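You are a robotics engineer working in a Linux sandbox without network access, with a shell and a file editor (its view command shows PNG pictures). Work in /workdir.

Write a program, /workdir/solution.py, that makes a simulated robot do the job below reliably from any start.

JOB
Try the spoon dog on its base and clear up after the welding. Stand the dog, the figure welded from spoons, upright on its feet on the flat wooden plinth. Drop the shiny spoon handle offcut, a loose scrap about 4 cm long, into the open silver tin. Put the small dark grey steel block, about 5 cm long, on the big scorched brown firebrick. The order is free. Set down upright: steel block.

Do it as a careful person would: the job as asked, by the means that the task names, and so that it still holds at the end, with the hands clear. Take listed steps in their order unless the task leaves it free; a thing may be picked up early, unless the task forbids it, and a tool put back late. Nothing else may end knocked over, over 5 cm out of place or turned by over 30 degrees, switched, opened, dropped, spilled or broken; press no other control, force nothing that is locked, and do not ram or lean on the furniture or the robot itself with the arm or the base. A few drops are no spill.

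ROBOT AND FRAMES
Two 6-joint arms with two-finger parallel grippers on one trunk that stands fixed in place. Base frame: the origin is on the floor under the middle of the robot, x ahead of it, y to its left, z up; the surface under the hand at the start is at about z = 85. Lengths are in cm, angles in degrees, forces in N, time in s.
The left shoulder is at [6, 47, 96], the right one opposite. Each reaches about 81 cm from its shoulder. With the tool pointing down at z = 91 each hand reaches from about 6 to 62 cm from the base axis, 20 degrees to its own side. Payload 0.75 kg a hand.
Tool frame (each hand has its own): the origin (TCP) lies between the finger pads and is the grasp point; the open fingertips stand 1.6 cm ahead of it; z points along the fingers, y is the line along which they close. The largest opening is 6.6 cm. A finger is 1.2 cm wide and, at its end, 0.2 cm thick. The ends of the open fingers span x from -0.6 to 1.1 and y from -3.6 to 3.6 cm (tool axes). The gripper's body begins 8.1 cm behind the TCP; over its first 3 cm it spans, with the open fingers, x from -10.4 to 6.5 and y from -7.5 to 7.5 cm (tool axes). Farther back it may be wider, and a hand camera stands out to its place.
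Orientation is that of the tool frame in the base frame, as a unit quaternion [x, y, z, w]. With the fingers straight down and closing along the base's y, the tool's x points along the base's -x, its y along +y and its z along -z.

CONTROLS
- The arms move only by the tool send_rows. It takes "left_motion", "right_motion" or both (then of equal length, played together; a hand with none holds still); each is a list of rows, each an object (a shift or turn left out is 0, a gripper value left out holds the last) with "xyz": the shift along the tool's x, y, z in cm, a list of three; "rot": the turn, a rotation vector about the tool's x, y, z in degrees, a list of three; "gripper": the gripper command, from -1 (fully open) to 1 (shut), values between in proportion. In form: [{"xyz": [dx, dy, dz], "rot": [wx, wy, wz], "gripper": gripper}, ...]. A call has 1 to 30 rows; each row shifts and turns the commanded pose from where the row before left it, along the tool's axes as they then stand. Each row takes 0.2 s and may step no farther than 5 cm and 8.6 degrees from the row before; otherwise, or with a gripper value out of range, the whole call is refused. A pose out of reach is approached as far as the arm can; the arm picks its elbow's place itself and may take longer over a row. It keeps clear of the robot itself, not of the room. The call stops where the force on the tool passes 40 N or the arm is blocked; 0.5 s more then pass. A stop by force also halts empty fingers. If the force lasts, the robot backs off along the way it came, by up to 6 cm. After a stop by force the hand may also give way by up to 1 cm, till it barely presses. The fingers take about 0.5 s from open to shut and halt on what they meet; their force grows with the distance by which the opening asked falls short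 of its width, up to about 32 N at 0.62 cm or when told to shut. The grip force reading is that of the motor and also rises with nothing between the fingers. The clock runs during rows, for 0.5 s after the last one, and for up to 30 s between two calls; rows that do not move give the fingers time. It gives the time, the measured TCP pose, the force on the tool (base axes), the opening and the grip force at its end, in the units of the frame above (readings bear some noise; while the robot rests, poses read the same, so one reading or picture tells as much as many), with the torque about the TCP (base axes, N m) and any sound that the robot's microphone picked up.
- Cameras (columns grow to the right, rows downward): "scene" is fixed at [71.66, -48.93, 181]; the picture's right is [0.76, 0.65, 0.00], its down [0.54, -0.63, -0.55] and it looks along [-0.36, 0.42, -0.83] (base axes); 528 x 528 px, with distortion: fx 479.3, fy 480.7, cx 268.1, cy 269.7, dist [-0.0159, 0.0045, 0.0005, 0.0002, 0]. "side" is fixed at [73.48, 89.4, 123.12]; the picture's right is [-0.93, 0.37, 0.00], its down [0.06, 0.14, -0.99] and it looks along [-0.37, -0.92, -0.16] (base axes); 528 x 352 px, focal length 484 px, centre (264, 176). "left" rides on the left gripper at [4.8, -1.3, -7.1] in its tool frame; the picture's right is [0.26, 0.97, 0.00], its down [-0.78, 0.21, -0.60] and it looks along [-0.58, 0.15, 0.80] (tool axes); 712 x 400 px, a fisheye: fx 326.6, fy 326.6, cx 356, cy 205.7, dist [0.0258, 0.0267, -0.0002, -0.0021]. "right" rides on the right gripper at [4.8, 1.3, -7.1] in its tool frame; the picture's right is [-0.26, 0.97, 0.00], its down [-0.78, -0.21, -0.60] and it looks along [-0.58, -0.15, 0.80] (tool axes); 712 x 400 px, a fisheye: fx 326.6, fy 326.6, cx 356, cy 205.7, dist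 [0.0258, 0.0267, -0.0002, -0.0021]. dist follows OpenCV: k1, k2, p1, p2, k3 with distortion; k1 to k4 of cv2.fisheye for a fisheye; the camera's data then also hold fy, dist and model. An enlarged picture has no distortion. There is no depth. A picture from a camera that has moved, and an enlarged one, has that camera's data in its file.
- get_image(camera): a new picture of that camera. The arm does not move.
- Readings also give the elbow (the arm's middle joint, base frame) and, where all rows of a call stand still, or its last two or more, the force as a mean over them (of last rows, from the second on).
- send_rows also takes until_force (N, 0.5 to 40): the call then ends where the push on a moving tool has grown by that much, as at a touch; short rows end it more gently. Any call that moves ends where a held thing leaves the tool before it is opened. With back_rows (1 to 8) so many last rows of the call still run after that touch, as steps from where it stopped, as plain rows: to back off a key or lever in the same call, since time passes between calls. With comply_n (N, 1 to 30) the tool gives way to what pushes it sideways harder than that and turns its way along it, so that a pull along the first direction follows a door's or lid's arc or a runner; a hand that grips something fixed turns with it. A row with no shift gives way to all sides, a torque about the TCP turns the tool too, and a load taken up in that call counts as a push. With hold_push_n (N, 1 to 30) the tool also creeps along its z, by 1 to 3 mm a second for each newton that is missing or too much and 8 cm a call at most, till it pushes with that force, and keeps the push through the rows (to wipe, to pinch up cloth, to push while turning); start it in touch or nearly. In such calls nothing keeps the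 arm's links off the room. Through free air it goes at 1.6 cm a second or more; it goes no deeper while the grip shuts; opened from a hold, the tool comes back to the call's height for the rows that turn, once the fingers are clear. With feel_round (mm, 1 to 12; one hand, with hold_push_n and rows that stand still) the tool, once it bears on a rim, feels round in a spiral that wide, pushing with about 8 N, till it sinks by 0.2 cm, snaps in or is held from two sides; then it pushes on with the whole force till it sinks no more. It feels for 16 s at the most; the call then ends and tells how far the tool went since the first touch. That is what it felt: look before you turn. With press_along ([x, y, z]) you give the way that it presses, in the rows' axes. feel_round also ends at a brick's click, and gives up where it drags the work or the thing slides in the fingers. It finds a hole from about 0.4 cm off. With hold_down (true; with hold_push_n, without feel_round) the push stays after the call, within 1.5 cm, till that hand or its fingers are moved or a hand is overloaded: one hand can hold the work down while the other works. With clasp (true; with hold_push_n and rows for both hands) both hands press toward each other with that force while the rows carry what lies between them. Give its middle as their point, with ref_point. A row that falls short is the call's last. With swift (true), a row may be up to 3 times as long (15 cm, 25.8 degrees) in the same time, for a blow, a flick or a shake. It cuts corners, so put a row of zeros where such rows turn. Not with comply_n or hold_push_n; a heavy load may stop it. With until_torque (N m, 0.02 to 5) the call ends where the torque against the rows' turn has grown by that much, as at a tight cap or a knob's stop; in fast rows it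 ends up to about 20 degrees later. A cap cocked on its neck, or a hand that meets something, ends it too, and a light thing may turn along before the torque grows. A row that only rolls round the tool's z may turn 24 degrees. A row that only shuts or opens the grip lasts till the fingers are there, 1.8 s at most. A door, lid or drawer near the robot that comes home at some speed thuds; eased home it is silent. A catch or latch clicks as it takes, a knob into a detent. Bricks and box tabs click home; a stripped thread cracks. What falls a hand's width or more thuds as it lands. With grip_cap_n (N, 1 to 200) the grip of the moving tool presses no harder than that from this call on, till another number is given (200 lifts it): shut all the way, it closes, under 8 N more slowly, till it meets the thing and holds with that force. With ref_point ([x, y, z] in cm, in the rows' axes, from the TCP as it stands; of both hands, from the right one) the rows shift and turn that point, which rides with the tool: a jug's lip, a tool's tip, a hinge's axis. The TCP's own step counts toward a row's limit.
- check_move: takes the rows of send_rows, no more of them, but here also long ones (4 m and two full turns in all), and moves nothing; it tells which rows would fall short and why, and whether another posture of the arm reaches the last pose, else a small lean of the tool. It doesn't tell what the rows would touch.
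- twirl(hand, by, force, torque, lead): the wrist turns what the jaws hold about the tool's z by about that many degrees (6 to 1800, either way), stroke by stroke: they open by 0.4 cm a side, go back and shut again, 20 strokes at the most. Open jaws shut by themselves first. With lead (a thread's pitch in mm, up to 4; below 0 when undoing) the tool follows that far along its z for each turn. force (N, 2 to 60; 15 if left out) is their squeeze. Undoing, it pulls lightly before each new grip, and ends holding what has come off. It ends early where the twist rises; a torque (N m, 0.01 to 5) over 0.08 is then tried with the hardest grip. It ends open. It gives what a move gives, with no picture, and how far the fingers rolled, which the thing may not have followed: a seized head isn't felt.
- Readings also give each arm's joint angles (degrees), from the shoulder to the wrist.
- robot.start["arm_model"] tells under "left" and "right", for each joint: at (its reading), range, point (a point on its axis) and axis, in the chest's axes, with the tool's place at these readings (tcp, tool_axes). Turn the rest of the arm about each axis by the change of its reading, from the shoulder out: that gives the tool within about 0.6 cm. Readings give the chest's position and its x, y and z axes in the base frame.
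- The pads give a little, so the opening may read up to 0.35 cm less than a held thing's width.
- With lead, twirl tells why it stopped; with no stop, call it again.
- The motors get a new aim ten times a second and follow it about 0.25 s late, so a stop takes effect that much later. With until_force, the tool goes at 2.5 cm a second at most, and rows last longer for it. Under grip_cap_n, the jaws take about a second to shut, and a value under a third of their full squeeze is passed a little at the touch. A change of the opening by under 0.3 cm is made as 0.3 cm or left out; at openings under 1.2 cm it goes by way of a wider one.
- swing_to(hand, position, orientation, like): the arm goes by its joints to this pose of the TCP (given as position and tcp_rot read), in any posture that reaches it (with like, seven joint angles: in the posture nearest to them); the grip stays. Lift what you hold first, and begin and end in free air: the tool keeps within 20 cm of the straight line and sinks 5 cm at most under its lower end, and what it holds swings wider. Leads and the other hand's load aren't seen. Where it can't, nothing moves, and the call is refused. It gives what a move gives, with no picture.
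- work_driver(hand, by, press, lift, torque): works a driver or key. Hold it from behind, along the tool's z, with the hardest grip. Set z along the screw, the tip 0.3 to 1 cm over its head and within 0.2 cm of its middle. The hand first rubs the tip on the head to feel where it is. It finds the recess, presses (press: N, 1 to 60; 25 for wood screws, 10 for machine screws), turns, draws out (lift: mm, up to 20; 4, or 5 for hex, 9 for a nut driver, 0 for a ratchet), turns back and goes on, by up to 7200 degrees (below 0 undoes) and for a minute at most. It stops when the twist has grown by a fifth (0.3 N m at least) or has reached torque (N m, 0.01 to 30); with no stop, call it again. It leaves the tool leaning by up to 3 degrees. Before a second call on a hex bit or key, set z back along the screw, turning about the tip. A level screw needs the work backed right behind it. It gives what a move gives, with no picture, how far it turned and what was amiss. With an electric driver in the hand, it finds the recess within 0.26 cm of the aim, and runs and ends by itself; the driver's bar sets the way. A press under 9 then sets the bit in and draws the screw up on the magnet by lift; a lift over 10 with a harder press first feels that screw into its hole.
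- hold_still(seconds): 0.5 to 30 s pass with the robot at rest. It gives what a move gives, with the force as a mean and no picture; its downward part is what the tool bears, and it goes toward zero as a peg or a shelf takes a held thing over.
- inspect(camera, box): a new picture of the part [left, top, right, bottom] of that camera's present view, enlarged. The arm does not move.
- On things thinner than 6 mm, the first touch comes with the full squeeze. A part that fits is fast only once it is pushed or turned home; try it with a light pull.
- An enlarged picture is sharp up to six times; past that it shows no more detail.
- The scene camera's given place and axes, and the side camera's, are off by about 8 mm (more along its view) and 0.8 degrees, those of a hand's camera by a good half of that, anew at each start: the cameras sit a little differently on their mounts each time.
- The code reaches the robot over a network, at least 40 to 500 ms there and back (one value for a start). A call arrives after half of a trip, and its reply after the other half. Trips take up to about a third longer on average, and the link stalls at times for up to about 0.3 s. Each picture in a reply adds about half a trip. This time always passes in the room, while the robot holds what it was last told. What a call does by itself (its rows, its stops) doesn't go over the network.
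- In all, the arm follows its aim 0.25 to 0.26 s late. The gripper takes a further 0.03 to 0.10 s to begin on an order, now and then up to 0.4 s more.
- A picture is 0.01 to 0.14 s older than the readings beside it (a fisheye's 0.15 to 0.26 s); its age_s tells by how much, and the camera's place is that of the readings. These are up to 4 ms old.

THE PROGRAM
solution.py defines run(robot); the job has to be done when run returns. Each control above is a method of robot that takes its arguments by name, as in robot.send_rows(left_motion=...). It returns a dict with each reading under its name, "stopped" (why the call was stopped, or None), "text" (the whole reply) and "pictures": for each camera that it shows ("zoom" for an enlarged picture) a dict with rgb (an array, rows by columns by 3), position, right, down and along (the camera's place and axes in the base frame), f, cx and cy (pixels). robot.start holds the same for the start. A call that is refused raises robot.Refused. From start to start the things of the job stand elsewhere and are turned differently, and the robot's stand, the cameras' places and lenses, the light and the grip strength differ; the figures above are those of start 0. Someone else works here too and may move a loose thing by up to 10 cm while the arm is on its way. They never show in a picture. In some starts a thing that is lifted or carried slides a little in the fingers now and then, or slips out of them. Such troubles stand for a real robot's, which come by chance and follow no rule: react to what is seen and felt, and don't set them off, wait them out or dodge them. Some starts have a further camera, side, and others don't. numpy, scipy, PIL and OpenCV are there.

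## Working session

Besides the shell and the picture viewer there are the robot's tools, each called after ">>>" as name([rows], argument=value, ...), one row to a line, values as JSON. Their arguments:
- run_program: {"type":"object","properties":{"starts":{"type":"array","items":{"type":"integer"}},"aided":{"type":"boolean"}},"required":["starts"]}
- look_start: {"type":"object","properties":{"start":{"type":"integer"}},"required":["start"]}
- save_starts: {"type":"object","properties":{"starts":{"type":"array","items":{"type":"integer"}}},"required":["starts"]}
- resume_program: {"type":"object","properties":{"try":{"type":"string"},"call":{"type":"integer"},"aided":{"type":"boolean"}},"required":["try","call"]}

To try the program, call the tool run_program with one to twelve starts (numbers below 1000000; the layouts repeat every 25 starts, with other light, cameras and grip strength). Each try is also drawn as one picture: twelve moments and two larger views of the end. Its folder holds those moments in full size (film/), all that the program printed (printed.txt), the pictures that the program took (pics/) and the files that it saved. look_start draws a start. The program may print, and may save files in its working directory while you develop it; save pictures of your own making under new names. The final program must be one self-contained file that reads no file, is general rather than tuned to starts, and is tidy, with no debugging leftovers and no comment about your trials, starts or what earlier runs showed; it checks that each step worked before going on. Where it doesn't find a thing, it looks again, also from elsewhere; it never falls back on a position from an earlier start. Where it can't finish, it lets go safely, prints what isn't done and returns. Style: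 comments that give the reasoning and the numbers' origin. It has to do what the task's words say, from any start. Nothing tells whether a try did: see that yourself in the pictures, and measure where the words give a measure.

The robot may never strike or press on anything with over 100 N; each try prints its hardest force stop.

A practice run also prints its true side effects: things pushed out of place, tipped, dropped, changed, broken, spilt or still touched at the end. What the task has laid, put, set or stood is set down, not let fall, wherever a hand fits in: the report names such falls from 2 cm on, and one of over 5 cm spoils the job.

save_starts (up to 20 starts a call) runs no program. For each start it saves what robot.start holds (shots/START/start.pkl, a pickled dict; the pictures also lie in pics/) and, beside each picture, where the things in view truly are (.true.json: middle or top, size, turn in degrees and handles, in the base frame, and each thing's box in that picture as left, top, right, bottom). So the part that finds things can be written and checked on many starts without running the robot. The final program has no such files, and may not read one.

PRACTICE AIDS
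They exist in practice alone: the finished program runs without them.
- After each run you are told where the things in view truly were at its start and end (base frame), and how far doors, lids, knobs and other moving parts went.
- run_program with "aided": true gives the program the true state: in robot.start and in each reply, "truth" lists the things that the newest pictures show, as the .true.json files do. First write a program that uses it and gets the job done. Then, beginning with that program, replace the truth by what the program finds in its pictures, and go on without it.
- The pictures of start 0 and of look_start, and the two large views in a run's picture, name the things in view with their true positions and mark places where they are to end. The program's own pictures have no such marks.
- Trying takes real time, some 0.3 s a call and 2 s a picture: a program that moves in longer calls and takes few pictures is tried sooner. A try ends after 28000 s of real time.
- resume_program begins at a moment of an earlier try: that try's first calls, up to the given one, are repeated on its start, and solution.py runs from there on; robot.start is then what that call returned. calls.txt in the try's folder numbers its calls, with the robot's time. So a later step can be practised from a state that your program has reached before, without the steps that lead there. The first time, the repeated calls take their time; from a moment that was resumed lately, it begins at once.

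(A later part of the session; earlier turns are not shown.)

```bash
cd /workdir && cat src/c_vision.py src/d_arm.py
```

```text
# -------------------------------------------------------------------- vision


def faces(view, edges):
    return ((view.eye - edges[:, :3]) * edges[:, 6:]).sum(1) >= 0


def fit_edges(scene, guess, spread, reach, finest=0.06):
    """Adjust the numbers x until the model edges lie on edges in the pictures.

    scene(x) gives pairs of a view and edges. The edge strength is sampled across each
    model edge, up to reach cm away, and a narrowing window picks what counts, so that
    glints and shadows pull little. spread says how far x may be from the guess.
    """
    guess, spread = np.asarray(guess, float), np.asarray(spread, float)
    x = guess.copy()
    for span in np.geomspace(reach, max(4 * finest, reach / 4), 3):
        across = np.linspace(-span, span, 41 if span < 0.6 else 61)
        nudged = [scene(x + 1e-3 * e) for e in np.eye(len(x))]
        slopes, strengths = [], []
        for k, (view, edges) in enumerate(scene(x)):
            uv = view.project(edges[:, :3])
            along = unit(view.project(edges[:, :3] + 0.01 * edges[:, 3:6]) - uv)
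            normal = along[:, ::-1] * [-1, 1]
            per_cm = view.focal[0] / np.linalg.norm(edges[:, :3] - view.eye, axis=1)
            slopes.append(np.stack([((n[k][0].project(n[k][1][:, :3]) - uv) * normal).sum(1) / per_cm / 1e-3
                                    for n in nudged], 1))
            spots = uv[:, None] + normal[:, None] * (across * per_cm[:, None])[..., None]
            step = sum(view.sample(view.tone, spots + (a * along + normal)[:, None])
                       - view.sample(view.tone, spots + (a * along - normal)[:, None]) for a in (-2, 0, 2))
            step = np.linalg.norm(step, axis=-1) / 3
            # A step of 0.12 (12 %) stands clear of grain and mottle; more adds little.
            strength = step ** 2 / (step ** 2 + 0.12 ** 2) * np.sqrt(step + 0.05)
            strengths.append(strength * view.shows(spots) * faces(view, edges)[:, None])
        J, strength, change = np.vstack(slopes), np.vstack(strengths), np.zeros(len(x))
        for width in np.geomspace(span / 2, max(finest, span / 8), 12):
            window = np.exp(-0.5 * ((across - (J @ change)[:, None]) / width) ** 2)
            pull = window * strength
            support = pull.sum(1) / window.sum(1).clip(1e-6)
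            aim = (pull * across).sum(1) / pull.sum(1).clip(1e-9)
            weight = support / (support + 0.03) / (2 * width) ** 2
            change = np.linalg.solve(J.T @ (J * weight[:, None]) + np.diag(spread ** -2.0),
                                     J.T @ (weight * aim) + (guess - x) / spread ** 2)
        x = x + change
    return x


def edge_field(tone, faint=0.12):
    """Edge strength (0 to 1) as a complex number at twice the angle of the edge's normal."""
    slope = cv2.Sobel(tone, cv2.CV_32F, 1, 0, scale=0.25) + 1j * cv2.Sobel(tone, cv2.CV_32F, 0, 1, scale=0.25)
    square = (slope * slope).sum(2)
    return (square / (np.abs(square) + faint ** 2)).astype(np.complex64)


def quality(name, tone):
    if name == "dark":
        return -tone[..., 0]
    if name == "warm":
        return np.ascontiguousarray(tone[..., 1])
    return cv2.GaussianBlur(np.abs(edge_field(tone, 0.25)), (0, 0), 1.5)


def search(shape, views, floor, spots, count):
    """The likeliest poses of a shape that stands at height floor, on one of the spots.

    The pictures are redrawn as seen from straight above at each height at which the
    shape has level edges; there every place and heading can be scored by shifting.
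    The spots are points 1 cm apart.
    """
    cell, low = shape.cell, spots[:, :2].min(0) - 0.5
    pad = int((shape.radius + 3) / cell)
    size = ((spots[:, :2].max(0) + 0.5 - low) / cell).astype(int) + 1
    xs, ys = (low[k] + cell * np.arange(-pad, size[k] + pad) for k in (0, 1))
    grid = np.stack(np.broadcast_arrays(xs, ys[:, None], floor), -1)

    near = cKDTree(spots[:, :2]).query(grid[..., :2], p=np.inf, distance_upper_bound=0.6)[0] < 1

    def from_above(z, measure):
        total, weight = 0, np.zeros(grid.shape[:2], np.float32)
        for view in views:
            uv = view.project(grid + z * Z)
            shown = cv2.erode(view.shows(uv).astype(np.uint8), np.ones((3, 3))) > 0
            if shown.any():
                values = measure(view.sample(view.tone, uv))
                if not np.iscomplexobj(values):  # each camera has its own brightness and cast
                    values = values - np.median(values[shown & near] if (shown & near).any() else values[shown])
                total, weight = total + values * shown, weight + shown
        return total / np.maximum(weight, 1)

    def gathered(fields, points):
        total = np.zeros(size[::-1], np.float32)
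        for field, (i, j) in zip(fields, np.round(points[:, :2] / cell).astype(int) + pad):
            total += field[j:j + size[1], i:i + size[0]]
        return total / len(points)

    edges = shape.edges[np.abs(shape.edges[:, 5]) < 0.65]
    levels = np.round(edges[:, 2] / (2.5 * cell))
    responses = {}
    for level in set(levels):
        field = from_above(edges[levels == level, 2].mean(), edge_field)
        responses[level] = [cv2.GaussianBlur(-(field * np.exp(-1j * k * np.pi / 4)).real.astype(np.float32),
                                             (0, 0), 0.8) for k in range(8)]
    if shape.cue:
        name, contrast, lowest = shape.cue
        # A solid covers its own footprint at every height; beside it, one height shows past it.
        cover = np.tanh(np.minimum(*(from_above(z, lambda tone: quality(name, tone))
                                     for z in (lowest, shape.height))) / contrast)
        inner, outer = (border(shape.footprint, 0, k * cell, 6 * cell) for k in (-3, 4))

    best, best_turn = np.full(size[::-1], -1.0), np.zeros(size[::-1])
    sight = views[-1].eye - spots.mean(0)
    for angle in np.arange(*shape.headings, np.degrees(2 * cell / shape.radius)):
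        T = pose(axes=turn(Z, angle))
        E = carried(T, edges)
        shown = E[:, 6:] @ sight >= 0
        ways = np.round(np.arctan2(E[:, 4], E[:, 3]) * 8 / np.pi).astype(int) % 8
        score = gathered([responses[level][k] for level, k in zip(levels[shown], ways[shown])], E[shown])
        if shape.cue:
            score += 0.7 * (gathered([cover] * len(inner), apply(T, inner))
                            - gathered([cover] * len(outer), apply(T, outer)))
        best_turn[score > best] = angle
        best = np.maximum(best, score)
    best[~near[pad:-pad, pad:-pad]] = -2
    found = []
    for _ in range(count):
        j, i = np.unravel_index(best.argmax(), best.shape)
        found.append(pose((low[0] + i * cell, low[1] + j * cell, floor), turn(Z, best_turn[j, i])))
        cv2.circle(best, (int(i), int(j)), 8, -2.0, -1)
    return found


def score(shape, views, T):
    """How well the pictures show the shape at the pose T: about 0 for not at all, 1 at best."""
    edges, total, seen = carried(T, shape.edges), 0.0, 0.0
    for view in views:
        uv = view.project(edges[:, :3])
        shown = view.shows(uv) & faces(view, edges)
        if shown.sum() < 5:
            continue
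        # The picture is judged at about the coarseness of the shape's own grid.
        per_cell = shape.cell * view.focal[0] / np.linalg.norm(T[:3, 3] - view.eye)
        shrink = 2 ** min(0, np.round(3 * np.log2(1.5 / per_cell)) / 3)
        if shrink not in view.shrunk:
            tone = cv2.resize(view.tone, None, fx=shrink, fy=shrink, interpolation=cv2.INTER_AREA)
            view.shrunk[shrink] = tone, edge_field(tone)[..., None].view(np.float32)
        tone, field = view.shrunk[shrink]

        def agreement(E):
            at = view.project(E[..., :3])
            along = unit(view.project(E[..., :3] + 0.01 * E[..., 3:6]) - at) @ [1, 1j]
            return -(view.sample(field, (at + 0.5) * shrink - 0.5) @ [1, 1j] * along.conj() ** 2).real

        value = agreement(edges)[shown].mean()
        if shape.cue:
            name, contrast, lowest = shape.cue
            corners = shape.parts[0][shape.parts[0][:, 2] >= lowest]
            hull = cv2.convexHull(view.project(apply(T, corners)).astype(np.float32))[:, 0]
            rims = [border(hull, 0, k * per_cell, 2 * per_cell)[:, :2] for k in (-2, 5)]
            rims = [rim[view.shows(rim)] for rim in rims]
            if all(len(rim) for rim in rims):
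                on, off = (view.sample(quality(name, tone), (rim + 0.5) * shrink - 0.5) for rim in rims)
                value = (value + 0.7 * np.tanh(2 * (on[:, None] - off) / contrast).mean()) / 1.7
        if shape.beyond:
            runs = np.array([carried(T, run) for run in shape.beyond])
            ends = (agreement(runs) * view.shows(view.project(runs[..., :3]))).mean(1).reshape(2, -1).max(1)
            value -= 0.5 * (ends - 0.3).clip(0).mean()
        share = shown.sum() / faces(view, edges).sum()
        total, seen = total + value * share, seen + share
    return total / max(seen, 0.7)  # what is mostly hidden cannot score in full


def settle(shape, views, T, spread=(1, 1, 0.03, 1e-3, 1e-3, 0.2), reach=None):
    """The pose near T that fits the pictures best; by default the thing stays level."""
    x = fit_edges(lambda x: [(view, carried(twisted(T, x), shape.edges)) for view in views],
                  np.zeros(6), spread, reach or 3 * shape.cell)
    return twisted(T, x)


class Bench:
    """The welding plate and the bench round it, as a map of their stains and scratches.

    The fixed camera draws the map. Matching a hand picture with it tells where that
    hand really is, which the motors' readings do only to a centimetre and some degrees.
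    """

    CELL = 0.1

    def __init__(self, plate):
        self.plate = plate
        self.corners = apply(plate, PLATE.parts[0])
        self.rear = self.corners[:, 0].min() - 0.5  # the bench ends just behind the plate
        self.low = np.array([self.rear, plate[1, 3] - 55])
        xs, ys = (self.low[k] + np.arange(0, extent, self.CELL) for k, extent in enumerate((62, 110)))
        self.grid = np.stack(np.broadcast_arrays(xs, ys[:, None], 0.0), -1)
        self.grid[..., 2] = self.height(self.grid)
        self.marks = self.known = None

    def height(self, points):
        return np.where(depth_in(self.corners, points) > 0, PLATE_TOP, BENCH)

    def texture(self, view, grid):
        """Marks between 1 and 6 mm in size as seen from above, and where they are seen."""
        uv = view.project(grid)
        shown = view.shows(uv).astype(np.float32)
        grey = view.sample(view.tone, uv)[..., 0] * shown
        fine, coarse = (cv2.GaussianBlur(grey, (0, 0), s) / cv2.GaussianBlur(shown, (0, 0), s).clip(1e-3)
                        for s in (0.8, 6))
        return np.tanh((fine - coarse) / 0.12) * shown, shown

    def draw(self, views):
        marks, shown = np.sum([self.texture(view, self.grid) for view in views], 0)
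        self.marks, self.known = marks / shown.clip(1), shown.clip(0, 1)

    def matches(self, view, half, reach):
        """Points of the map, the pixels at which the view shows them, and how alike they look."""
        h, r = int(half / self.CELL), int(reach / self.CELL)
        foot = ((view.eye[:2] - self.low) / self.CELL).astype(int)
        span = int(min(1.6 * (view.eye[2] - PLATE_TOP) + 8, 45) / self.CELL)  # beyond, the view is too flat
        window = tuple(slice(max(0, c - span), max(1, c + span)) for c in foot[::-1])
        grid, marks, known = self.grid[window], self.marks[window], self.known[window]
        seen, shown = (np.pad(a, r) for a in self.texture(view, grid))
        seen += np.random.default_rng(0).normal(0, 0.01, seen.shape).astype(np.float32)  # no flat patch may match
        found = []
        for i in range(h, marks.shape[0] - h, h):
            for j in range(h, marks.shape[1] - h, h):
                patch, area = np.s_[i - h:i + h + 1, j - h:j + h + 1], np.s_[i - h:i + h + 2 * r + 1, j - h:j + h + 2 * r + 1]
                if known[patch].mean() < 0.75 or shown[area].mean() < 0.5:
                    continue
                m = cv2.matchTemplate(seen[area], marks[patch], cv2.TM_CCOEFF_NORMED)
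                _, top, _, (u, v) = cv2.minMaxLoc(m)
                if top > 0.35 and 0 < u < 2 * r and 0 < v < 2 * r:
                    shift = [at - r + (b - a) / (4 * top - 2 * a - 2 * b + 1e-9)
                             for at, a, b in ((u, m[v, u - 1], m[v, u + 1]), (v, m[v - 1, u], m[v + 1, u]))]
                    found.append(np.r_[grid[i, j], grid[i, j] + np.r_[shift, 0] * self.CELL, top])
        found = np.array(found).reshape(-1, 7)
        return found[:, :3], view.project(found[:, 3:6]), found[:, 6]

    def locate(self, view, mount, tool, doubt):
        """The tool's true pose and its covariance, from a guess with covariance doubt; or None."""
        def camera(x):
            return view.at(twisted(tool, x) @ mount)

        x, prior, dice = np.zeros(6), np.linalg.inv(doubt), np.random.default_rng(0)
        wide = np.clip(4 * np.sqrt(doubt[0, 0] + doubt[1, 1] + 25 ** 2 * np.trace(doubt[3:, 3:])), 2, 7)
        for half, reach, slack in ((2.0, wide, 0.4), (1.6, 1.5, 0.2), (1.3, 0.6, 0.1)):
            points, pixels, alike = self.matches(camera(x), half, reach)
            if len(points) < 8:
                return None
            per_cm = view.focal[0] / np.linalg.norm(points - camera(x).eye, axis=1, keepdims=True)

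            def misses(x):
                miss = (camera(x).project(points) - pixels) / per_cm
                return miss, np.stack([((camera(x + 1e-4 * e).project(points) - pixels) / per_cm - miss) / 1e-4
                                       for e in np.eye(6)], -1)

            if reach == wide:  # many matches are wrong at first: try threes, keep the one most agree with
                miss, J = misses(x)
                trials = []
                for _ in range(500):
                    three = dice.choice(len(points), 3, replace=False, p=alike ** 3 / (alike ** 3).sum())
                    A = J[three].reshape(6, 6) / 0.25
                    trials.append(np.linalg.solve(A.T @ A + prior, -A.T @ miss[three].ravel() / 0.25))
                x = max(trials, key=lambda d: alike @ np.exp(-((miss + J @ d) ** 2).sum(1) / (2 * slack ** 2))
                        - 0.1 * d @ prior @ d)
            for _ in range(8):
                miss, J = misses(x)
                weight = (alike / (1 + (miss ** 2).sum(1) / slack ** 2) / slack) ** 2
                H = np.einsum("n,nai,naj->ij", weight, J, J) + prior
                x = x - np.linalg.solve(H, np.einsum("n,nai,na->i", weight, J, miss) + prior @ x)
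        agreeing = (np.linalg.norm(miss, axis=1) < 1.5 * slack).sum()
        self.debug = agreeing, len(points)
        return (twisted(tool, x), np.linalg.inv(H)) if agreeing >= max(12, 0.4 * len(points)) else None



# ---------------------------------------------------------------------- arms
# Link lengths and the elbow's set-off are those of robot.start["arm_model"].

UPPER_ARM, FOREARM, HAND, SET_OFF = 30.58, 30.0, 20.0, 11.23
FULL_GAP = 6.6
TOOL_AXES = np.column_stack([-Z, Y, X])  # the tool's axes in those of the last link
DOWN = np.column_stack([-X, Y, -Z])


def forward(shoulder, q):
    """Tool pose, and a point on and the axis of each joint, at the angles q (degrees)."""
    swing = turn(Z, q[0])
    elbow = shoulder + swing @ turn(Y, q[1] + SET_OFF) @ Z * UPPER_ARM
    fore = swing @ turn(Y, q[1] + q[2] - 90)
    wrist = elbow + fore[:, 0] * FOREARM
    rolled = fore @ turn(X, q[3])
    last = rolled @ turn(Y, q[4]) @ turn(X, q[5])
    points = np.array([shoulder, shoulder, elbow, wrist, wrist, wrist])
    axes = np.array([Z, swing[:, 1], swing[:, 1], fore[:, 0], rolled[:, 1], last[:, 0]])
    return pose(wrist + last[:, 0] * HAND, last @ TOOL_AXES), points, axes


def joint_angles(shoulder, T):
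    """The elbow-up posture for a tool pose, or for many; out of reach, the arm is left straight."""
    d = T[..., :3, 3] - HAND * T[..., :3, 2] - shoulder
    span = np.linalg.norm(d, axis=-1)
    upper, fore = (np.arccos(np.clip((a * a + span * span - b * b) / (2 * a * span), -1, 1))
                   for a, b in ((UPPER_ARM, FOREARM), (FOREARM, UPPER_ARM)))
    swing, lean = np.arctan2(d[..., 1], d[..., 0]), np.arccos(d[..., 2] / span)
    side = np.stack([-np.sin(swing), np.cos(swing), 0 * swing], -1)
    ahead = np.sin(lean + fore)[..., None] * np.cross(side, Z) + np.cos(lean + fore)[..., None] * Z
    M = np.stack([ahead, side, np.cross(ahead, side)], -2) @ T[..., :3, :3] @ TOOL_AXES.T
    q = [swing, lean - upper, upper + fore, np.arctan2(M[..., 1, 0], -M[..., 2, 0]),
         np.arccos(M[..., 0, 0].clip(-1, 1)), np.arctan2(M[..., 0, 1], M[..., 0, 2])]
    return np.degrees(np.stack(q, -1)) + [0, -SET_OFF, SET_OFF, 0, 0, 0]


def joint_twists(shoulder, q):
    """Columns: the tool's twist per radian of each joint."""
    T, points, axes = forward(shoulder, q)
    return np.hstack([np.cross(axes, T[:3, 3] - points), axes]).T


def pointing(azimuth, tilt):
    """Tool axes: fingers down, swung out toward the azimuth by tilt, closing level."""
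    return turn(Z, azimuth) @ turn(Y, -tilt) @ DOWN


class Arm:
    """One arm, moved in the room's frame.

    The tool lies off its readings much as if each joint were read a few degrees wrong.
    Each hand picture that matches the bench measures that error; the offsets of the
    joints, and of the arm's foot in the room, are fitted to those measurements, with most
    weight on the ones made in a like posture.
    """

    OFFSETS = np.r_[np.radians([1.5, 2, 2, 3, 3, 3]), 1.8, 1.8, 0.4]  # their likely size
    # The joints' ranges less a margin. Under 32 degrees the elbow is nearly straight, and
    # under 15 the wrist's two rolls line up and would have to spin.
    LOWEST, HIGHEST = np.array([(-115, 115), (-70, 62), (32, 160), (-160, 160), (15, 119), (-166, 166)]).T
    # Degrees by which each joint stays behind its order, fitted to small moves to and fro and
    # cut by a tenth against overshoot. The shoulder's share, and its sag, grow per cm of reach.
    STICK = np.array([0.1, 0.23, 0.34, 0.12, 0.2, 0.15])
    STICK_MORE, SAG = np.outer([0.0145, 0.033], np.eye(6)[1])

    def __init__(self, robot, side):
        self.robot, self.side, self.sign = robot, side, 1 if side == "left" else -1
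        self.shoulder = np.array([6.0, 47.0 * self.sign, 96.0])
        self.foot = self.shoulder  # the shoulder in the room's frame
        self.home = pose((24, 47 * self.sign, 114), DOWN)
        self.measured = []
        self.ways = np.zeros(6)  # the sense in which each joint last moved
        self.behind = 0.0
        self.note(robot.start)
        self.mount = self.find_mount(View(robot.start["pictures"][side]))

    def note(self, reply):
        self.read = pose(reply[self.side + "_position"],
                         Rotation.from_quat(reply[self.side + "_tcp_rot"]).as_matrix())
        self.gap, self.squeeze = reply[self.side + "_finger_gap"], reply[self.side + "_grip_force"]

    def find_mount(self, view):
        """The camera's pose in the tool frame. It sits up to 1 cm off; the fingers show how."""
        x, told = np.zeros(6), inverse(self.read) @ view.frame
        for reach, finest in ((1.0, 0.2), (0.4, 0.025)):
            x = fit_edges(lambda x: [(view.at(twisted(told, x)), finger_edges(self.gap))],
                          x, [0.4] * 3 + [0.008] * 3, reach, finest)
        return twisted(told, x)

    def error(self, read):
        """The twist from a read pose to the true one, its covariance, and the fitted offsets."""
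        q = joint_angles(self.shoulder, read)
        H, b = np.diag(self.OFFSETS ** -2.0), np.zeros(9)
        for then, A, twist, doubt in self.measured:
            # Play and sag: a fifth of a degree a joint on the spot, more in other postures.
            loose = np.radians(0.2 + 0.012 * np.linalg.norm(q - then)) * A[:, :6]
            weighted = np.linalg.solve(doubt + loose @ loose.T + 1e-3 * A[:, 6:] @ A[:, 6:].T, A).T
            H, b = H + weighted @ A, b + weighted @ twist
        A, offsets = self.slopes(q), np.linalg.solve(H, b)
        return A @ offsets, A @ np.linalg.solve(H, A.T), offsets

    def slopes(self, q):
        return np.hstack([joint_twists(self.shoulder, q), np.eye(6, 3)])

    @property
    def tool(self):
        return twisted(self.read, self.error(self.read)[0])

    def reading_for(self, T):
        read = T
        for _ in range(3):
            read = twisted(T, -self.error(read)[0])
        return read

    def posture(self, T):
        return joint_angles(self.foot, T)

    def slack(self, T):
        """Degrees left to the nearest joint limit at the tool pose (or poses) T."""
        q = self.posture(T)
        return np.minimum(q - self.LOWEST, self.HIGHEST - q).min(-1)

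    def send(self, rows, **options):
        """Play the rows. Two still rows at the end let the arm, 0.25 s late, come to rest."""
        rows = rows + [{}, {}]
        for first in range(0, len(rows), 30):
            reply = self.robot.send_rows(**{self.side + "_motion": rows[first:first + 30]}, **options)
            self.note(reply)
            self.reply = reply
            if reply["stopped"] or "out of reach" in reply["text"]:
                return False
        return True

    def aim(self, q):
        """The pose to order so that the joints, moving their present ways, stop at the angles q."""
        reach = np.hypot(*(forward(self.shoulder, q)[1][3] - self.shoulder)[:2])
        return forward(self.shoulder, q + self.ways * (self.STICK + reach * self.STICK_MORE) - reach * self.SAG)[0]

    def follow(self, poses, pace=3.0, behind=0.0):
        """Move through the poses at pace cm a row. False if the arm was stopped.

        Rows are steps of the ordered pose, which is ahead of the tool by what the joints
        stick and sag, and lower by behind if the tool is pressing on something.
        """
        read, rows = shifted(self.read, -behind * Z), []
        q = joint_angles(self.shoulder, read)
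        order = self.aim(q)
        for T in poses:
            for read in line(read, self.reading_for(T), pace, min(7.0, 2.5 * pace)):
                q, before = joint_angles(self.shoulder, read), q
                self.ways = np.clip(self.ways + (q - before) / 0.04, -1, 1)
                for step in line(order, self.aim(q), 4.9, 8.4):
                    twist, order = twist_between(np.eye(4), inverse(order) @ step), step
                    rows.append({"xyz": twist[:3].tolist(), "rot": np.degrees(twist[3:]).tolist()})
        self.behind = 0.0
        return self.send(rows)

    def move(self, T, within=0.3, pace=2.0, tries=4):
        """Go straight to T, and on by what friction in the joints leaves over."""
        for _ in range(tries):
            if not self.follow([T], pace):
                return False
            distance, angle = apart(self.tool, T)
            if distance < within and angle < 8 * within:
                break
        return True

    def press(self, T, force):
        """Go to T, and sink on from there until the tool bears on something with that force.

        Friction swamps the force readings, but the soft joints are a spring: 14 N a cm at
        45 cm from the shoulder, stiffer nearer in. So the force shows as staying behind.
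        """
        depth = max(0.3, force / 14 * (np.hypot(*(T[:3, 3] - self.foot)[:2]) / 45) ** 2)
        for _ in range(3):
            self.follow([shifted(T, -depth * Z)], 0.15, self.behind)
            short = self.tool[2, 3] - T[2, 3]
            self.behind = max(0, short + depth)
            if short > -0.25 * depth:
                break
            T = shifted(T, short * Z)

    def open_to(self, gap):
        self.send([{"gripper": float(np.clip(1 - 2 * gap / FULL_GAP, -1, 1))}, {}], grip_cap_n=200)
        self.behind = 0.0

    def ease(self):
        """Slacken the grip, so that the sprung arm slides down the thing instead of flicking it."""
        self.send([{"gripper": 1}, {}, {}], grip_cap_n=3)

    def shut(self):
        """Shut in one go: orders in small steps leave the grip slack."""
        self.send([{"gripper": 1}, {}])

    @property
    def holding(self):
        return self.gap > 0.12 and self.squeeze > 8

    def look(self, bench):
        """A hand picture, placed in the room."""
        view = View(self.robot.get_image(camera=self.side)["pictures"][self.side]).at(self.mount)
        view = view.without(finger_parts(self.gap), margin=5)
        rows, columns = np.indices(view.open.shape)
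        view.open[np.hypot(columns - view.centre[0], rows - view.centre[1]) > 365] = 0  # the lens's dark corners
        twist, doubt, _ = self.error(self.read)
        tool = twisted(self.read, twist)
        found = bench.locate(view, self.mount, tool, doubt + np.diag([0.4] * 3 + [0.02] * 3) ** 2)
        self.debug = tool, found
        if found:
            tool, doubt = found
            q = joint_angles(self.shoulder, self.read)
            self.measured.append((q, self.slopes(q), twist_between(self.read, tool), doubt))
            self.foot = self.shoulder + self.error(self.read)[2][6:]
        return view.at(tool @ self.mount)
```

```bash
cd /workdir && cat src/e_room.py src/f_plans.py; cat dev/log.py dev/sum.sh build.sh
```

```text
# ---------------------------------------------------------------------- room


class Trouble(Exception):
    """A step did not work; the text says what was seen or felt."""


CUBE = np.array(list(product((0, 1), repeat=3)))
# The gripper's body as boxes in the tool frame: finger rail, wrist, motor and camera.
BOXES = np.array([(-3.5, -7.5, -11.5, 3.2, 7.5, -8.1), (-3.5, -3.5, -23.5, 3.5, 3.5, -8.1),
                  (-10.5, -2.5, -14, -3, 2.5, -8.1), (3, -3, -10.5, 6.5, 3, -6.4)])
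BODY = BOXES[:, None, :3] + CUBE * (BOXES[:, 3:] - BOXES[:, :3])[:, None]
FINGER_FACES = [ConvexHull(part).equations for part in finger_parts(0)[1::2]]
LINK_RADIUS = 4.5
CEILING = 140.0  # for the wrist; the bench lamp's head hangs at about 145


class Room:
    """The arms, the bench and where the things were last seen."""

    def __init__(self, robot):
        self.robot = robot
        self.arms = [Arm(robot, side) for side in ("left", "right")]
        self.overview = View(robot.start["pictures"]["scene"])
        self.correction = np.eye(4)  # of the fixed camera's pose
        self.bench = None
        self.at = {}

    # ---- seeing

    def robot_parts(self):
        parts = []
        for arm in self.arms:
            tool = arm.tool
            parts += [apply(tool, part) for part in list(BODY) + finger_parts(arm.gap)]
            joints = forward(arm.foot, arm.posture(tool))[1][1:4]
            parts += [np.vstack([p + (2 * CUBE - 1) * 3.5 for p in pair]) for pair in zip(joints, joints[1:])]
        return parts

    def enlarged(self, box):
        view = View(self.robot.inspect(camera="scene", box=[int(b) for b in box])["pictures"]["zoom"])
        return view.at(self.correction @ view.frame).without(self.robot_parts(), margin=6)

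    def tiles(self):
        """The bench within the arms' reach, through the fixed camera, about three times enlarged."""
        uv = self.overview.project(filled(rectangle(55, 110) + [50, 0], BENCH, 4))
        size = np.array(self.overview.open.shape[::-1])
        boxes = [np.r_[low, low + 0.36 * size] for low in 0.32 * size * np.indices((3, 3)).reshape(2, -1).T]
        return [self.enlarged(b) for b in boxes if ((uv > b[:2] + 10) & (uv < b[2:] - 10)).all(1).sum() > 3]

    def close_up(self, point, radius):
        camera = self.overview.at(self.correction @ self.overview.frame)
        size = np.array(camera.open.shape[::-1])
        half = min(radius * camera.focal[0] / np.linalg.norm(point - camera.eye), size.min() / 2)
        middle = np.clip(camera.project(point), half, size - half)
        return self.enlarged(np.r_[middle - half, middle + half])

    def parts(self, shapes):
        return [apply(self.at[shape], part) for shape in shapes if shape in self.at for part in shape.parts]

    def top(self, shape):
        return self.at[shape][2, 3] + shape.height

    def ground(self, points, shape=None):
        """The height at which a shape would rest at these points."""
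        z = self.bench.height(points)
        for slab in (PLINTH, BRICK):
            if slab in self.at and shape not in (PLINTH, BRICK, TIN):
                z = np.where(depth_in(self.parts([slab])[0], points) > 0, self.top(slab), z)
        return z

    def unhidden(self, views, shape, floor):
        """The views less the things that are tall enough to hide this one."""
        taller = [other for other in self.at if other is not shape and self.top(other) > floor + shape.height - 0.5]
        return [view.without(self.parts(taller)) for view in views]

    def seek(self, shape, views, near=None, within=13.0, floors=None):
        """Find a shape in the views, near a pose or anywhere, and note it. True if it is there."""
        spots = self.bench.grid[5::10, 5::10].reshape(-1, 3)
        if near is not None:
            spots = spots[np.hypot(*(spots - near[:3, 3])[:, :2].T) < within]
        heights = self.ground(spots, shape)
        matches = []
        for floor in floors or np.unique(heights):
            here = spots[np.abs(heights - floor) < 0.3]
            for other in self.at:  # two things cannot stand in one place
                if other not in (shape, DOG) and self.top(other) > floor + 0.5 > self.at[other][2, 3]:
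                    here = here[depth_in(self.parts([other])[0], here) < -0.25 * shape.radius]
            if len(here):
                clear = self.unhidden(views, shape, floor)
                guesses = search(shape, clear, floor, here, 6 + len(here) // 60 if shape.beyond else 5)
                if near is not None and abs(near[2, 3] - floor) < 0.5:
                    guesses.append(near)
                matches += [(score(shape, clear, T), T) for T in (settle(shape, clear, T) for T in guesses)]
        if near is not None:  # it takes less to believe that a thing is still where it was
            matches = [(value + 0.3 * shape.enough * (apart(T, near)[0] < 0.7), T) for value, T in matches]
        best, T = max(matches, key=lambda match: match[0], default=(0, None))
        self.debug = sorted(matches, key=lambda match: -match[0])
        if best >= shape.enough:
            self.at[shape] = T
        return best >= shape.enough

    def review(self, shapes, views):
        """Look for those things again whose places are in view. Returns the ones seen."""
        seen = []
        for shape in sorted(shapes, key=lambda shape: -shape.radius):  # the big ones hide the others
            T = self.at[shape]
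            shown = max(view.shows(view.project(apply(T, shape.edges[:, :3]))).mean()
                        for view in self.unhidden(views, shape, T[2, 3]))
            if shown > 0.3 and self.seek(shape, views, T, floors=[T[2, 3]]):
                seen.append(shape)
        return seen

    def find_plate(self, views):
        """Find the plate, and by its known height and level correct the fixed camera."""
        anywhere = filled(rectangle(45, 120) + [42, 0], PLATE_TOP, 1.0)
        plinth = search(PLINTH, views, PLATE_TOP, anywhere, 1)[0]
        clear = [view.without([apply(plinth, PLINTH.parts[0])]) for view in views]
        # The holes repeat along the plate; that it carries the plinth tells which is which.
        spots = anywhere[depth_in(PLATE_CORNERS + plinth[:2, 3], anywhere) > 1.5]
        holes = PLATE.edges[np.hypot(*(np.abs(PLATE.edges[:, None, :2] - HOLES)).T).min(0) < 0.9]
        matches = []
        for guess in search(PLATE, clear, PLATE_TOP, spots, 4):
            def corrected(x):
                change = twisted(guess, np.r_[0, 0, x[:3], 0]) @ inverse(guess)
                return change, twisted(guess, np.r_[x[3:5], 0, 0, 0, x[5]])

            def scene(x, edges):
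                change, plate = corrected(x)
                return [(view.at(change @ view.frame), carried(plate, edges)) for view in clear]

            spread = [1.5, 0.015, 0.015, 2, 2, 0.05]
            x = fit_edges(lambda x: scene(x, np.vstack([holes, PLATE.edges[::3]])), np.zeros(6), spread, 1.2, 0.15)
            x = fit_edges(lambda x: scene(x, np.vstack([holes, PLATE.edges[::6]])), x, spread, 0.5)
            change, plate = corrected(x)
            matches.append((score(PLATE, [view.at(change @ view.frame) for view in clear], plate), change, plate))
        best, change, plate = max(matches, key=lambda match: match[0])
        self.debug = sorted(matches, key=lambda match: -match[0])
        if best < PLATE.enough:
            return None
        self.correction, self.bench = change @ self.correction, Bench(plate)
        return [view.at(change @ view.frame) for view in views]

    # ---- keeping clear

    def obstacles(self, but=None):
        """Points of what the robot must not touch, in two sets: what tips easily, and the rest."""
        # The earth clamp bites the plate's rear left corner, its lever rising away from it.
        # Beside the plate stand bent spoons up to 12 cm tall; before it, nothing over 5 cm.
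        clamp = [(x, y, min(1.8 + 0.3 * (y - 26.6), 6)) for x in (-13.4, -11.6) for y in np.arange(26.6, 46, 1.0)]
        beside = [(x, side * y, 10.5) for x in range(-12, 20, 4) for y in range(40, 64, 4) for side in (-1, 1)]
        before = [(x, y, 3) for x in range(20, 48, 4) for y in range(-52, 56, 4)]
        tall, low = [np.zeros((1, 3))], [apply(self.bench.plate, clamp + beside + before)]
        for shape, T in self.at.items():
            if shape is not but:
                (tall if shape.height > 8 else low).append(apply(T, shape.body))
        return np.vstack(tall), np.vstack(low)

    def clearance(self, arm, T, gap, point_sets):
        """The arm's least distance from each set of points; all but the fingers count 1 cm fatter."""
        elbow, wrist = forward(arm.foot, arm.posture(T))[1][2:4]
        least = []
        for points in point_sets:
            p = (points - T[:3, 3]) @ T[:3, :3]
            p = p[np.linalg.norm(p + 9 * Z, axis=1) < 22]
            out = np.maximum(BOXES[:, :3] - p[:, None], p[:, None] - BOXES[:, 3:])
            distances = [(np.linalg.norm(out.clip(0), axis=-1) + out.max(-1).clip(None, 0)).min(initial=9) - 1]
            p[:, 1] = np.abs(p[:, 1]) - gap / 2
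            distances += [(p @ planes[:, :3].T + planes[:, 3]).max(1).min(initial=9) for planes in FINGER_FACES]
            along = ((points - elbow) @ (wrist - elbow) / FOREARM ** 2).clip(0, 1)
            off_forearm = np.linalg.norm(points - elbow - along[:, None] * (wrist - elbow), axis=1).min()
            least.append(min(distances + [off_forearm - LINK_RADIUS - 1]))
        # With the last set count the plate, the lamp, and the arm's own foot and turret,
        # which are 11 cm round and end a little over the shoulder.
        corners = np.vstack([apply(T, BODY).reshape(-1, 3), wrist - LINK_RADIUS * Z])
        off_turret = np.maximum(np.hypot(*(corners - arm.foot)[:, :2].T) - 12, corners[:, 2] - 106).min()
        least[-1] = min(least[-1], corners[:, 2].min() - PLATE_TOP - 1, CEILING - wrist[2], off_turret)
        return np.array(least)

    def route(self, arm, A, B, gap, held=None, grip=None):
        """The lowest clear way from A to B, as poses: up, across and down; or None.

        Under way the soft arm strays by up to 2.5 cm, so the dog and the tin get twice that
        if at all possible. Over flat things a load is kept low, in case it slips.
        """
        obstacles = self.obstacles(but=held)
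        trees = [cKDTree(points) for points in obstacles]
        fingers, known = np.vstack(finger_parts(gap)[:2]), {}

        def room_at(T):
            if T.tobytes() not in known:
                room, lowest = self.clearance(arm, T, gap, obstacles), apply(T, fingers)
                if held:
                    body = apply(T @ inverse(grip), held.body)
                    room = np.minimum(room, [tree.query(body, distance_upper_bound=9)[0].min() for tree in trees])
                    lowest = np.vstack([lowest, body])
                known[T.tobytes()] = np.minimum(room, [9, (lowest[:, 2] - self.ground(lowest)).min()])
            return known[T.tobytes()]

        def clear(poses, wanted):
            def fits(T):  # near the two ends the way may be as tight as they are
                near = [room_at(end) - 0.15 + 0.25 * max(0, apart(T, end)[0] - 1) for end in (A, B)]
                return (room_at(T) >= np.min(near + [wanted], axis=0)).all()

            return all(fits(T) for first in range(5) for T in poses[first::5])

        least = min(arm.slack(A), arm.slack(B), 0) - 4
        for wanted in ((5, 1.2), (3.5, 1.2), (2, 1.0)) if held else ((5, 3), (3.5, 2.5), (2, 1.5)):
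            for way in ways(arm, A, B, level=held in (DOG, BLOCK)):
                if arm.slack(np.array(way)).min() > least and clear(way, wanted):
                    self.debug = wanted
                    return way
        return None

    def travel(self, arm, B, held=None, grip=None):
        """Go to B by a clear way, with the other arm out of it; slowly with a load. False if stopped."""
        if B is not arm.home:
            self.park(other for other in self.arms if other is not arm)
        way = self.route(arm, arm.tool, B, arm.gap, held, grip)
        if way is None:
            raise Trouble(f"the {arm.side} arm has no clear way")
        return arm.follow(way, 1.5 if held else 3.0)

    def go(self, arm, B):
        """Take an empty hand to B; after a stop the way is planned anew."""
        if not any(self.travel(arm, B) for _ in range(2)):
            raise Trouble(f"the {arm.side} arm is stopped on its way")

    def park(self, arms):
        for arm in arms:
            if apart(arm.tool, arm.home)[0] > 6:
                self.go(arm, arm.home)


def ways(arm, A, B, level):
    """Ways from A to B at rising heights: straight across or, if the load may tilt, by the joints."""
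    for z in [min(A[2, 3], B[2, 3])] + list(np.arange(max(A[2, 3], B[2, 3]), 122, 1.0 if level else 3.0)):
        up, over = (reachable(arm, shifted(T, (z - T[2, 3]) * Z)) if z > T[2, 3] + 0.05 else T for T in (A, B))
        rise, fall = (line(P, Q, 2, 5) if P is not Q else [] for P, Q in ((A, up), (over, B)))
        straight = line(up, over, 2, 5)
        postures = arm.posture(np.array([up] + straight))
        if np.abs(np.diff(postures[:, 3:], axis=0)).max() < 15:  # or the wrist would have to spin
            yield rise + straight + fall
        for arch in () if level else (0, 10, 20):  # degrees by which the shoulder lifts the arm midway
            count = 3 + int((np.abs(postures[-1] - postures[0]).max() + 2 * arch) / 4)
            swing = np.linspace(postures[0], postures[-1], count)
            swing[:, 1] -= arch * np.sin(np.linspace(0, np.pi, count))
            yield rise + [forward(arm.foot, q)[0] for q in swing[1:-1]] + [over] + fall


def reachable(arm, T):
    """T, drawn level toward the shoulder as far as is needed to leave the elbow bent."""
    wrist = T[:3, 3] - HAND * T[:3, 2] - arm.foot
    excess = np.hypot(*wrist[:2]) - np.sqrt(max(59.5 ** 2 - wrist[2] ** 2, 1))
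    return shifted(T, -max(excess, 0) * unit(wrist * [1, 1, 0]))


# --------------------------------------------------------------------- plans

Hold = namedtuple("Hold", "grip opening cost")  # grip is the tool's pose in the thing's frame
Leg = namedtuple("Leg", "arm hold target last")  # one carry, to a tool pose; last unless it is a relay


def holds(point, depth, opening, azimuths, tilts, rolls=(0,), cost=0.0):
    """Ways to pinch a thing at a point, depth cm behind the fingertips. Straight down is best."""
    found = []
    for azimuth, tilt, roll in product(azimuths, tilts, rolls):
        axes = turn(Z, azimuth) @ turn(X, roll) @ pointing(0, tilt)
        grip = pose(point - axes @ (0.4, 0, 1.62 - depth), axes)
        tips = apply(grip, np.vstack(finger_parts(opening)))[:, 2].min()
        awry = abs(np.sin(np.radians(2 * azimuth)))
        found.append(Hold(shifted(grip, max(0, 0.1 - tips) * Z), opening, cost + abs(tilt) / 40 + (roll / 15) ** 2 + awry))
    return found


# The pads reach 1.3 cm back from the fingertips. The dog's weight hangs just behind its
# toes, and a pinch on its back resists little twist, so it is taken right above them.
# The offcut may lie close to the brick: the jaws open little, and may come a bit askew.
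HOLDS = {DOG: holds((-2.7, 0, 10.06), 0.75, 3.6, (0, 180), range(-10, 11, 5), (0, -6, 6, -12, 12)),
         OFFCUT: [hold for point, cost in (((-0.2, 0, 0.85), 0), ((0.5, 0, 0.75), 0.4)) for hold in holds(
             point, 0.55, 2.3, (0, 180, -12, 12, 168, 192), range(-30, 31, 15), (0, -9, 9), cost)],
         BLOCK: holds((0, 0, 1.5), 0.8, 5.0, (0, 180), range(-45, 46, 15))
         + holds((0, 0, 1.5), 0.8, FULL_GAP, (90, 270), range(-45, 46, 15), cost=1.5)}
BASES = {DOG: PLINTH, BLOCK: BRICK, OFFCUT: TIN}
LIFT = 1.5  # a thing is carried this high over where it is set down


def backed(T, distance):
    return T @ pose(-distance * Z)


def cheapest(options):
    return sorted(options, key=lambda option: option[0])


def soles(shape):
    """The points on which a shape stands."""
    corners = np.vstack(shape.parts)
    return corners[corners[:, 2] < 0.25]


def stands_on(corners, shape, T, margin):
    """Whether a shape at the pose (or poses) T stands inside these corners."""
    feet = soles(shape) @ np.swapaxes(T[..., :3, :3], -1, -2) + T[..., None, :3, 3]
    return depth_in(corners, feet).min(-1) > margin


def spread_out(frame, xs, ys):
    """Level poses on a grid in a frame, at headings 15 degrees apart, and their (x, y, heading)."""
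    numbers = np.array(list(product(xs, ys, range(0, 360, 15))), float)
    return np.array([frame @ pose((x, y, 0), turn(Z, angle)) for x, y, angle in numbers]), numbers


def strain(arm, T):
    """A cost for working at the tool poses T: none with 12 degrees left in each joint."""
    slack = np.minimum.reduce([arm.slack(U) for U in (T, backed(T, 3), pose(LIFT * Z) @ T)])
    return np.where(slack > 0, (1 - slack / 12).clip(0), np.inf)


class Planner:
    """Chooses the arm, the hold and the place for a thing, from where all things are now."""

    def __init__(self, room, shape, holder=None):
        """holder: the arm and the hold in which the thing is already, if it is."""
        self.room, self.shape, self.holder = room, shape, holder
        self.obstacles = room.obstacles(but=shape)
        self.places, self.costs = self.final_places()
        self.body, self.known = cKDTree(shape.body), {}

    def final_places(self):
        base = BASES[self.shape]
        if base is TIN:
            return None, None
        top = self.room.at[base] @ pose(np.r_[base.footprint.mean(0), base.height])
        places, numbers = spread_out(top, np.arange(-3, 3.1, 1.5), np.arange(-3, 3.1, 1.5))
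        off = np.hypot(*numbers[:, :2].T)
        costs = off / 3 + (base is PLINTH) * 1.5 * np.abs(np.sin(np.radians(numbers[:, 2])))  # the dog lengthwise
        good = stands_on(self.room.parts([base])[0], self.shape, places, 0.9) & (off < 3.1)
        return places[good], costs[good]

    def drops(self, arm):
        """Tool poses over the tin. Rolled over, the hand has its camera on top and sees in."""
        mouth = self.room.at[TIN][:3, 3] + TIN_HEIGHT * Z
        bearing = np.degrees(np.arctan2(*(mouth - arm.foot)[1::-1]))
        poses, costs = [], []
        for swing, tilt, roll, short in product((0, -15, 15, -30, 30), range(0, 91, 10), (0, -145, 145, -160, 160), (0, 1, 2)):
            axes = pointing(bearing + swing, tilt) @ turn(Z, roll)
            # The flatter the fingers lie, the higher they must be to keep 2.5 cm off the rim.
            spot = mouth + (2.5 + 3 * (tilt / 90) ** 2) * Z - short * turn(Z, bearing) @ X
            poses.append(pose(spot - axes @ (0.4, 0, 1.1), axes))
            costs.append(abs(swing) / 30 + abs(tilt - 40) / 60 + 2 * (roll == 0) + short ** 2)
        return np.array(poses), np.array(costs)

    def crowding(self, arm, hold, T):
        """A cost for how close the hand, on its way to and from T, and the thing come to anything."""
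        body = apply(T @ inverse(hold.grip), self.shape.body)
        way = [backed(T, d) for d in (0, 1.5, 3)] + [reachable(arm, backed(T, d)) for d in (5, 7)]
        own, tall, low = np.min([self.room.clearance(arm, U, hold.opening, (body, *self.obstacles)) for U in way], 0)
        if self.holder and hold is self.holder[1]:
            own = 1
        if min(own, tall - 0.7, low) < 0.25:
            return np.inf
        return 2 * (max(0, 0.9 - own) + max(0, 0.9 - low)) + max(0, 2 - low) / 2 + max(0, 2.5 - tall)

    def free(self, place):
        """Whether the thing has room at this place; what it would stand on does not count."""
        return all(np.isinf(self.body.query(apply(inverse(place), points[points[:, 2] > place[2, 3] + 0.2]),
                                            distance_upper_bound=margin)[0]).all()
                   for points, margin in zip(self.obstacles, (3, 1.5)))

    def endings(self, arm, hold):
        """The best three (cost, tool pose) at which this hold finishes the thing's journey."""
        key = arm.side, (None if self.places is None else id(hold))  # over the tin, one hold is like another
            targets, costs = self.drops(arm) if self.places is None else (self.places @ hold.grip, self.costs)
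            turning = np.abs(arm.posture(targets) - arm.posture(self.room.at[self.shape] @ hold.grip))[:, 5]
            costs = costs + strain(arm, targets) + turning / 300
            found = [(np.inf, None)] * 3
            for k in np.argsort(costs)[:40]:
                if costs[k] < found[-1][0] - 0.3 and self.free(targets[k] @ inverse(hold.grip)):
                    found = cheapest(found + [(costs[k] + self.crowding(arm, hold, targets[k]), targets[k])])[:3]
            self.known[key] = [ending for ending in found if ending[1] is not None]

    def stopovers(self):
        """Places on the plate, or on its own base, where the thing could wait for another hold."""
        places = spread_out(self.room.bench.plate, np.arange(-14, 14, 1.5), np.arange(-27, 28, 1.5))[0]
        places[:, 2, 3] = self.room.ground(places[:, :3, 3] + places[:, :3, :3] @ soles(self.shape).mean(0), self.shape)
        good = (places[:, 2, 3] == PLATE_TOP) & stands_on(self.room.bench.corners, self.shape, places, 1.0)
        for slab in (PLINTH, BRICK):
            corners = self.room.parts([slab])[0]
            good &= depth_in(corners, places[:, :3, 3] + places[:, :3, :3] @ soles(self.shape).mean(0)) < -2
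            if slab is BASES[self.shape]:
                good |= stands_on(corners, self.shape, places, 1.0)
        return places[good]

    def start(self, hold):
        return self.room.at[self.shape] @ hold.grip

    def passable(self, leg):
        B = shifted(leg.target, LIFT * Z) if self.places is not None or not leg.last else leg.target
        return self.room.route(leg.arm, self.start(leg.hold), B, 2.0, self.shape, leg.hold.grip) is not None

    def leg(self):
        """The next carry: the whole way if one hold can do it, else to a stopover."""
        ways = list(product(self.room.arms, HOLDS[self.shape]))
        takes = [(hold.cost + strain(arm, self.start(hold)), arm, hold) for arm, hold in ways]
        takes = cheapest((cost + self.crowding(arm, hold, self.start(hold)), arm, hold)
                         for cost, arm, hold in takes if np.isfinite(cost))
        takes = [(0, *self.holder)] if self.holder else [take for take in takes if np.isfinite(take[0])]
        direct = cheapest((take + cost, Leg(arm, hold, T, True))
                          for take, arm, hold in takes for cost, T in self.endings(arm, hold))
        for cost, leg in direct[:12]:
            if self.passable(leg):
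                self.debug = cost
                return leg
        gives = cheapest((hold.cost + cost, arm, hold) for arm, hold in ways for cost, _ in self.endings(arm, hold)[:1])
        leg = self.relay(takes[:24], gives[:40]) if takes and gives else None
        if leg is None:
            raise Trouble(f"no hand can take the {self.shape.name} to the {BASES[self.shape].name}")
        return leg

    def relay(self, takes, gives):
        """The leg to the stopover that suits best both a hold that brings and one that fetches."""
        places = self.stopovers()
        tables = [np.array([cost + strain(arm, places @ hold.grip) for cost, arm, hold in ways]) for ways in (takes, gives)]
        far = np.linalg.norm(places[:, :3] - self.room.at[self.shape][:3], axis=1) @ [0.3, 0, 0, 0.03]
        costs = tables[0].min(0) + tables[1].min(0) + far
        best, least = None, np.inf
        for k in np.argsort(costs)[:400]:
            if costs[k] < least - 0.5 and self.free(places[k]):
                (first, arm, hold), (second, _, _) = (
                    cheapest((table[i, k] + self.crowding(*ways[i][1:], places[k] @ ways[i][2].grip), *ways[i][1:])
                             for i in np.argsort(table[:, k])[:3])[0] for ways, table in zip((takes, gives), tables))
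                leg = Leg(arm, hold, places[k] @ hold.grip, False)
                if first + second + far[k] < least - 0.3 and self.passable(leg):
                    best, least = leg, first + second + far[k]
        self.debug = least
        return best




# ---- dev logging
import pickle, time, traceback, sys
np.set_printoptions(precision=2,suppress=True,linewidth=200)
_run=run
NAMES={DOG:('spoon dog',180),BLOCK:('steel block',90),OFFCUT:('spoon handle offcut',180),PLINTH:('wooden plinth',0),BRICK:('scorched firebrick',90),TIN:('quench tin',0)}
class Spy:
    def __init__(s,robot): s.r=robot; s.start=robot.start; s.Refused=robot.Refused; s.n=0; s.truth={t['name']:t for t in robot.start.get('truth',[])}; s.t=0
    def __getattr__(s,name):
        def call(**k):
            r=getattr(s.r,name)(**k); s.n+=1; s.t=r.get('t',s.t)
            for t in r.get('truth') or []: s.truth[t['name']]=t
            for p in (r.get('pictures') or {}).values(): p['n']=s.n
            if r.get('stopped') or 'out of reach' in r['text']: L('   STOP',[l[:150] for l in r['text'].split('\n') if 'reach' in l], r.get('stopped'))
            snd=[l for l in r['text'].split('\n') if 'sound' in l.lower() or 'heard' in l.lower() or 'thud' in l.lower()]
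            if snd: L('   SOUND',snd,[k for k in r if 'sound' in k])
            return r
        return call
def L(*a): print(f'[{SPY.n}]',*a,file=OUT,flush=True)
def wrap(cls,name,after):
    f=getattr(cls,name)
    def g(*a,**k):
        r=f(*a,**k); after(r,*a,**k); return r
    setattr(cls,name,g)
def run(robot):
    global SPY,OUT
    SPY=Spy(robot); OUT=open('out.txt','w'); rec=[]; W=[np.eye(4)]
    def tr(shape):
        t=SPY.truth.get(NAMES[shape][0])
        return '' if not t else f"| true {apply(W[0],t['centre'])} yaw {(t['yaw']+NAMES[shape][1]+heading(W[0])+180)%360-180:.0f} tilt {t['tilt']}"
    def vi(r,v,p): v.n=p.get('n',0); v.kind='zoom' if not p.get('model') else 'hand'
    wrap(View,'__init__',vi)
    def pack(views): return [(v.n,v.kind,v.frame,np.packbits(v.open),v.open.shape) for v in views]
    def plate(r,room,views):
        L('plate',[round(m[0],2) for m in room.debug[:2]])
        if r and 'welding plate' in SPY.truth:
            W[0]=room.bench.plate@inverse(pose(np.array(SPY.truth['welding plate']['centre'])+Z))
        rec.append(('plate',room.bench and room.bench.plate,W[0]))
    wrap(Room,'find_plate',plate)
    def seek(r,room,shape,views,near=None,*a,**k):
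        m=room.debug; T=m[0][1] if m else np.eye(4)
        other=max([s for s,U in m if np.linalg.norm((U-T)[:3,3])>1.5],default=0)
        moved=near is None or np.linalg.norm((T-near)[:3,3])>0.6
        if moved or not r or shape in FOCUS: L('  seek',shape.name,bool(r),round(m[0][0],2) if m else None,'2nd',round(other,2),T[:3,3],round(heading(T)),tr(shape))
        rec.append(('seek',shape.name,pack(views),near,k.get('floors'),{s.name:T for s,T in room.at.items()},SPY.truth.get(NAMES[shape][0]),bool(r),m[:1]))
    FOCUS=[]
    wrap(Room,'seek',seek)
    def look(r,arm,bench):
        g,f=arm.debug; e=twist_between(g,f[0]) if f else None
        (not f or np.abs(e[:3]).max()>.25) and L(' look',arm.side,tuple(map(int,getattr(bench,'debug',(0,0)))),*((e[:3],np.degrees(e[3:]).round(1)) if f else ('NO FIX',)))
    wrap(Arm,'look',look)
    wrap(Arm,'move',lambda r,arm,T,*a,**k:L(' move',r,'left',(inverse(arm.tool)@T)[:3,3],round(apart(arm.tool,T)[1],1)))
    wrap(Arm,'press',lambda r,arm,T,f:L(' press left',twist_between(arm.tool,T)[:3],'behind',round(arm.behind,2),'gap',arm.gap,arm.reply[arm.side+'_force']))
    wrap(Arm,'shut',lambda r,arm:L(' shut gap',arm.gap,arm.squeeze))
    wrap(Room,'travel',lambda r,room,arm,B,*a,**k:L('travel',arm.side,r,B[:3,3].round(),room.debug,'left',round(apart(arm.tool,B)[0],1),'gap',arm.gap))
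    def inf(r,job,arm,shape,views):
        sc,before=job.debug; T=job.room.at[shape]; d=twist_between(np.eye(4),inverse(before)@T)
        L('  in fingers',round(sc,2),*((T[:3,3],'pitch',round(pitch(T),1),'roll',round(np.degrees(np.arcsin(T[2,1])),1),'chg',d[:3],np.degrees(d[3:]).round(1)) if r else ('NONE',)),tr(shape))
        rec.append(('fingers',shape.name,pack(views),arm.tool,before,T,SPY.truth.get(NAMES[shape][0])))
    wrap(Job,'in_fingers',inf)
    def leg(r,pl):
        R=r.hold.grip[:3,:3]; FOCUS[:]=[pl.shape]
        L('PLAN',pl.shape.name,r.arm.side,f'az{np.degrees(np.arctan2(-R[0,1],R[1,1])):.0f} roll{np.degrees(np.arcsin(R[2,1])):.0f} tilt{np.degrees(np.arctan2(-R[2,0],-R[2,2])):.0f} cost {pl.debug:.1f}','last' if r.last else 'RELAY',r.target[:3,3])
    wrap(Planner,'leg',leg)
    wrap(Trouble,'__init__',lambda r,t,*a:L('TROUBLE',t))
    try: _run(SPY)
    except Exception: L(traceback.format_exc()); raise
    finally: pickle.dump(rec,open('rec.pkl','wb')); L('end t',SPY.t); OUT.close()
#!/bin/bash
# compact digest of runs: dev/sum.sh 020
for d in /workdir/runs/$1_start*; do echo "== $(basename $d)"; sed 's/  */ /g' $d/out.txt | grep -E "${2:-PLAN|TROUBLE|STOP|NO FIX|False|NONE|Error|Traceback|end t|fingers.*pitch.*tilt ([2-9]|[1-9][0-9]+)$}" | grep -v "fingers 0\.[01].* NONE.*85\.[0-9]" | cut -c1-${3:-150} | head -${4:-30}; done
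#!/bin/bash
cd /workdir; cat src/*.py $@ > solution.py; python3 -c "import ast;ast.parse(open('/workdir/solution.py').read())"
```

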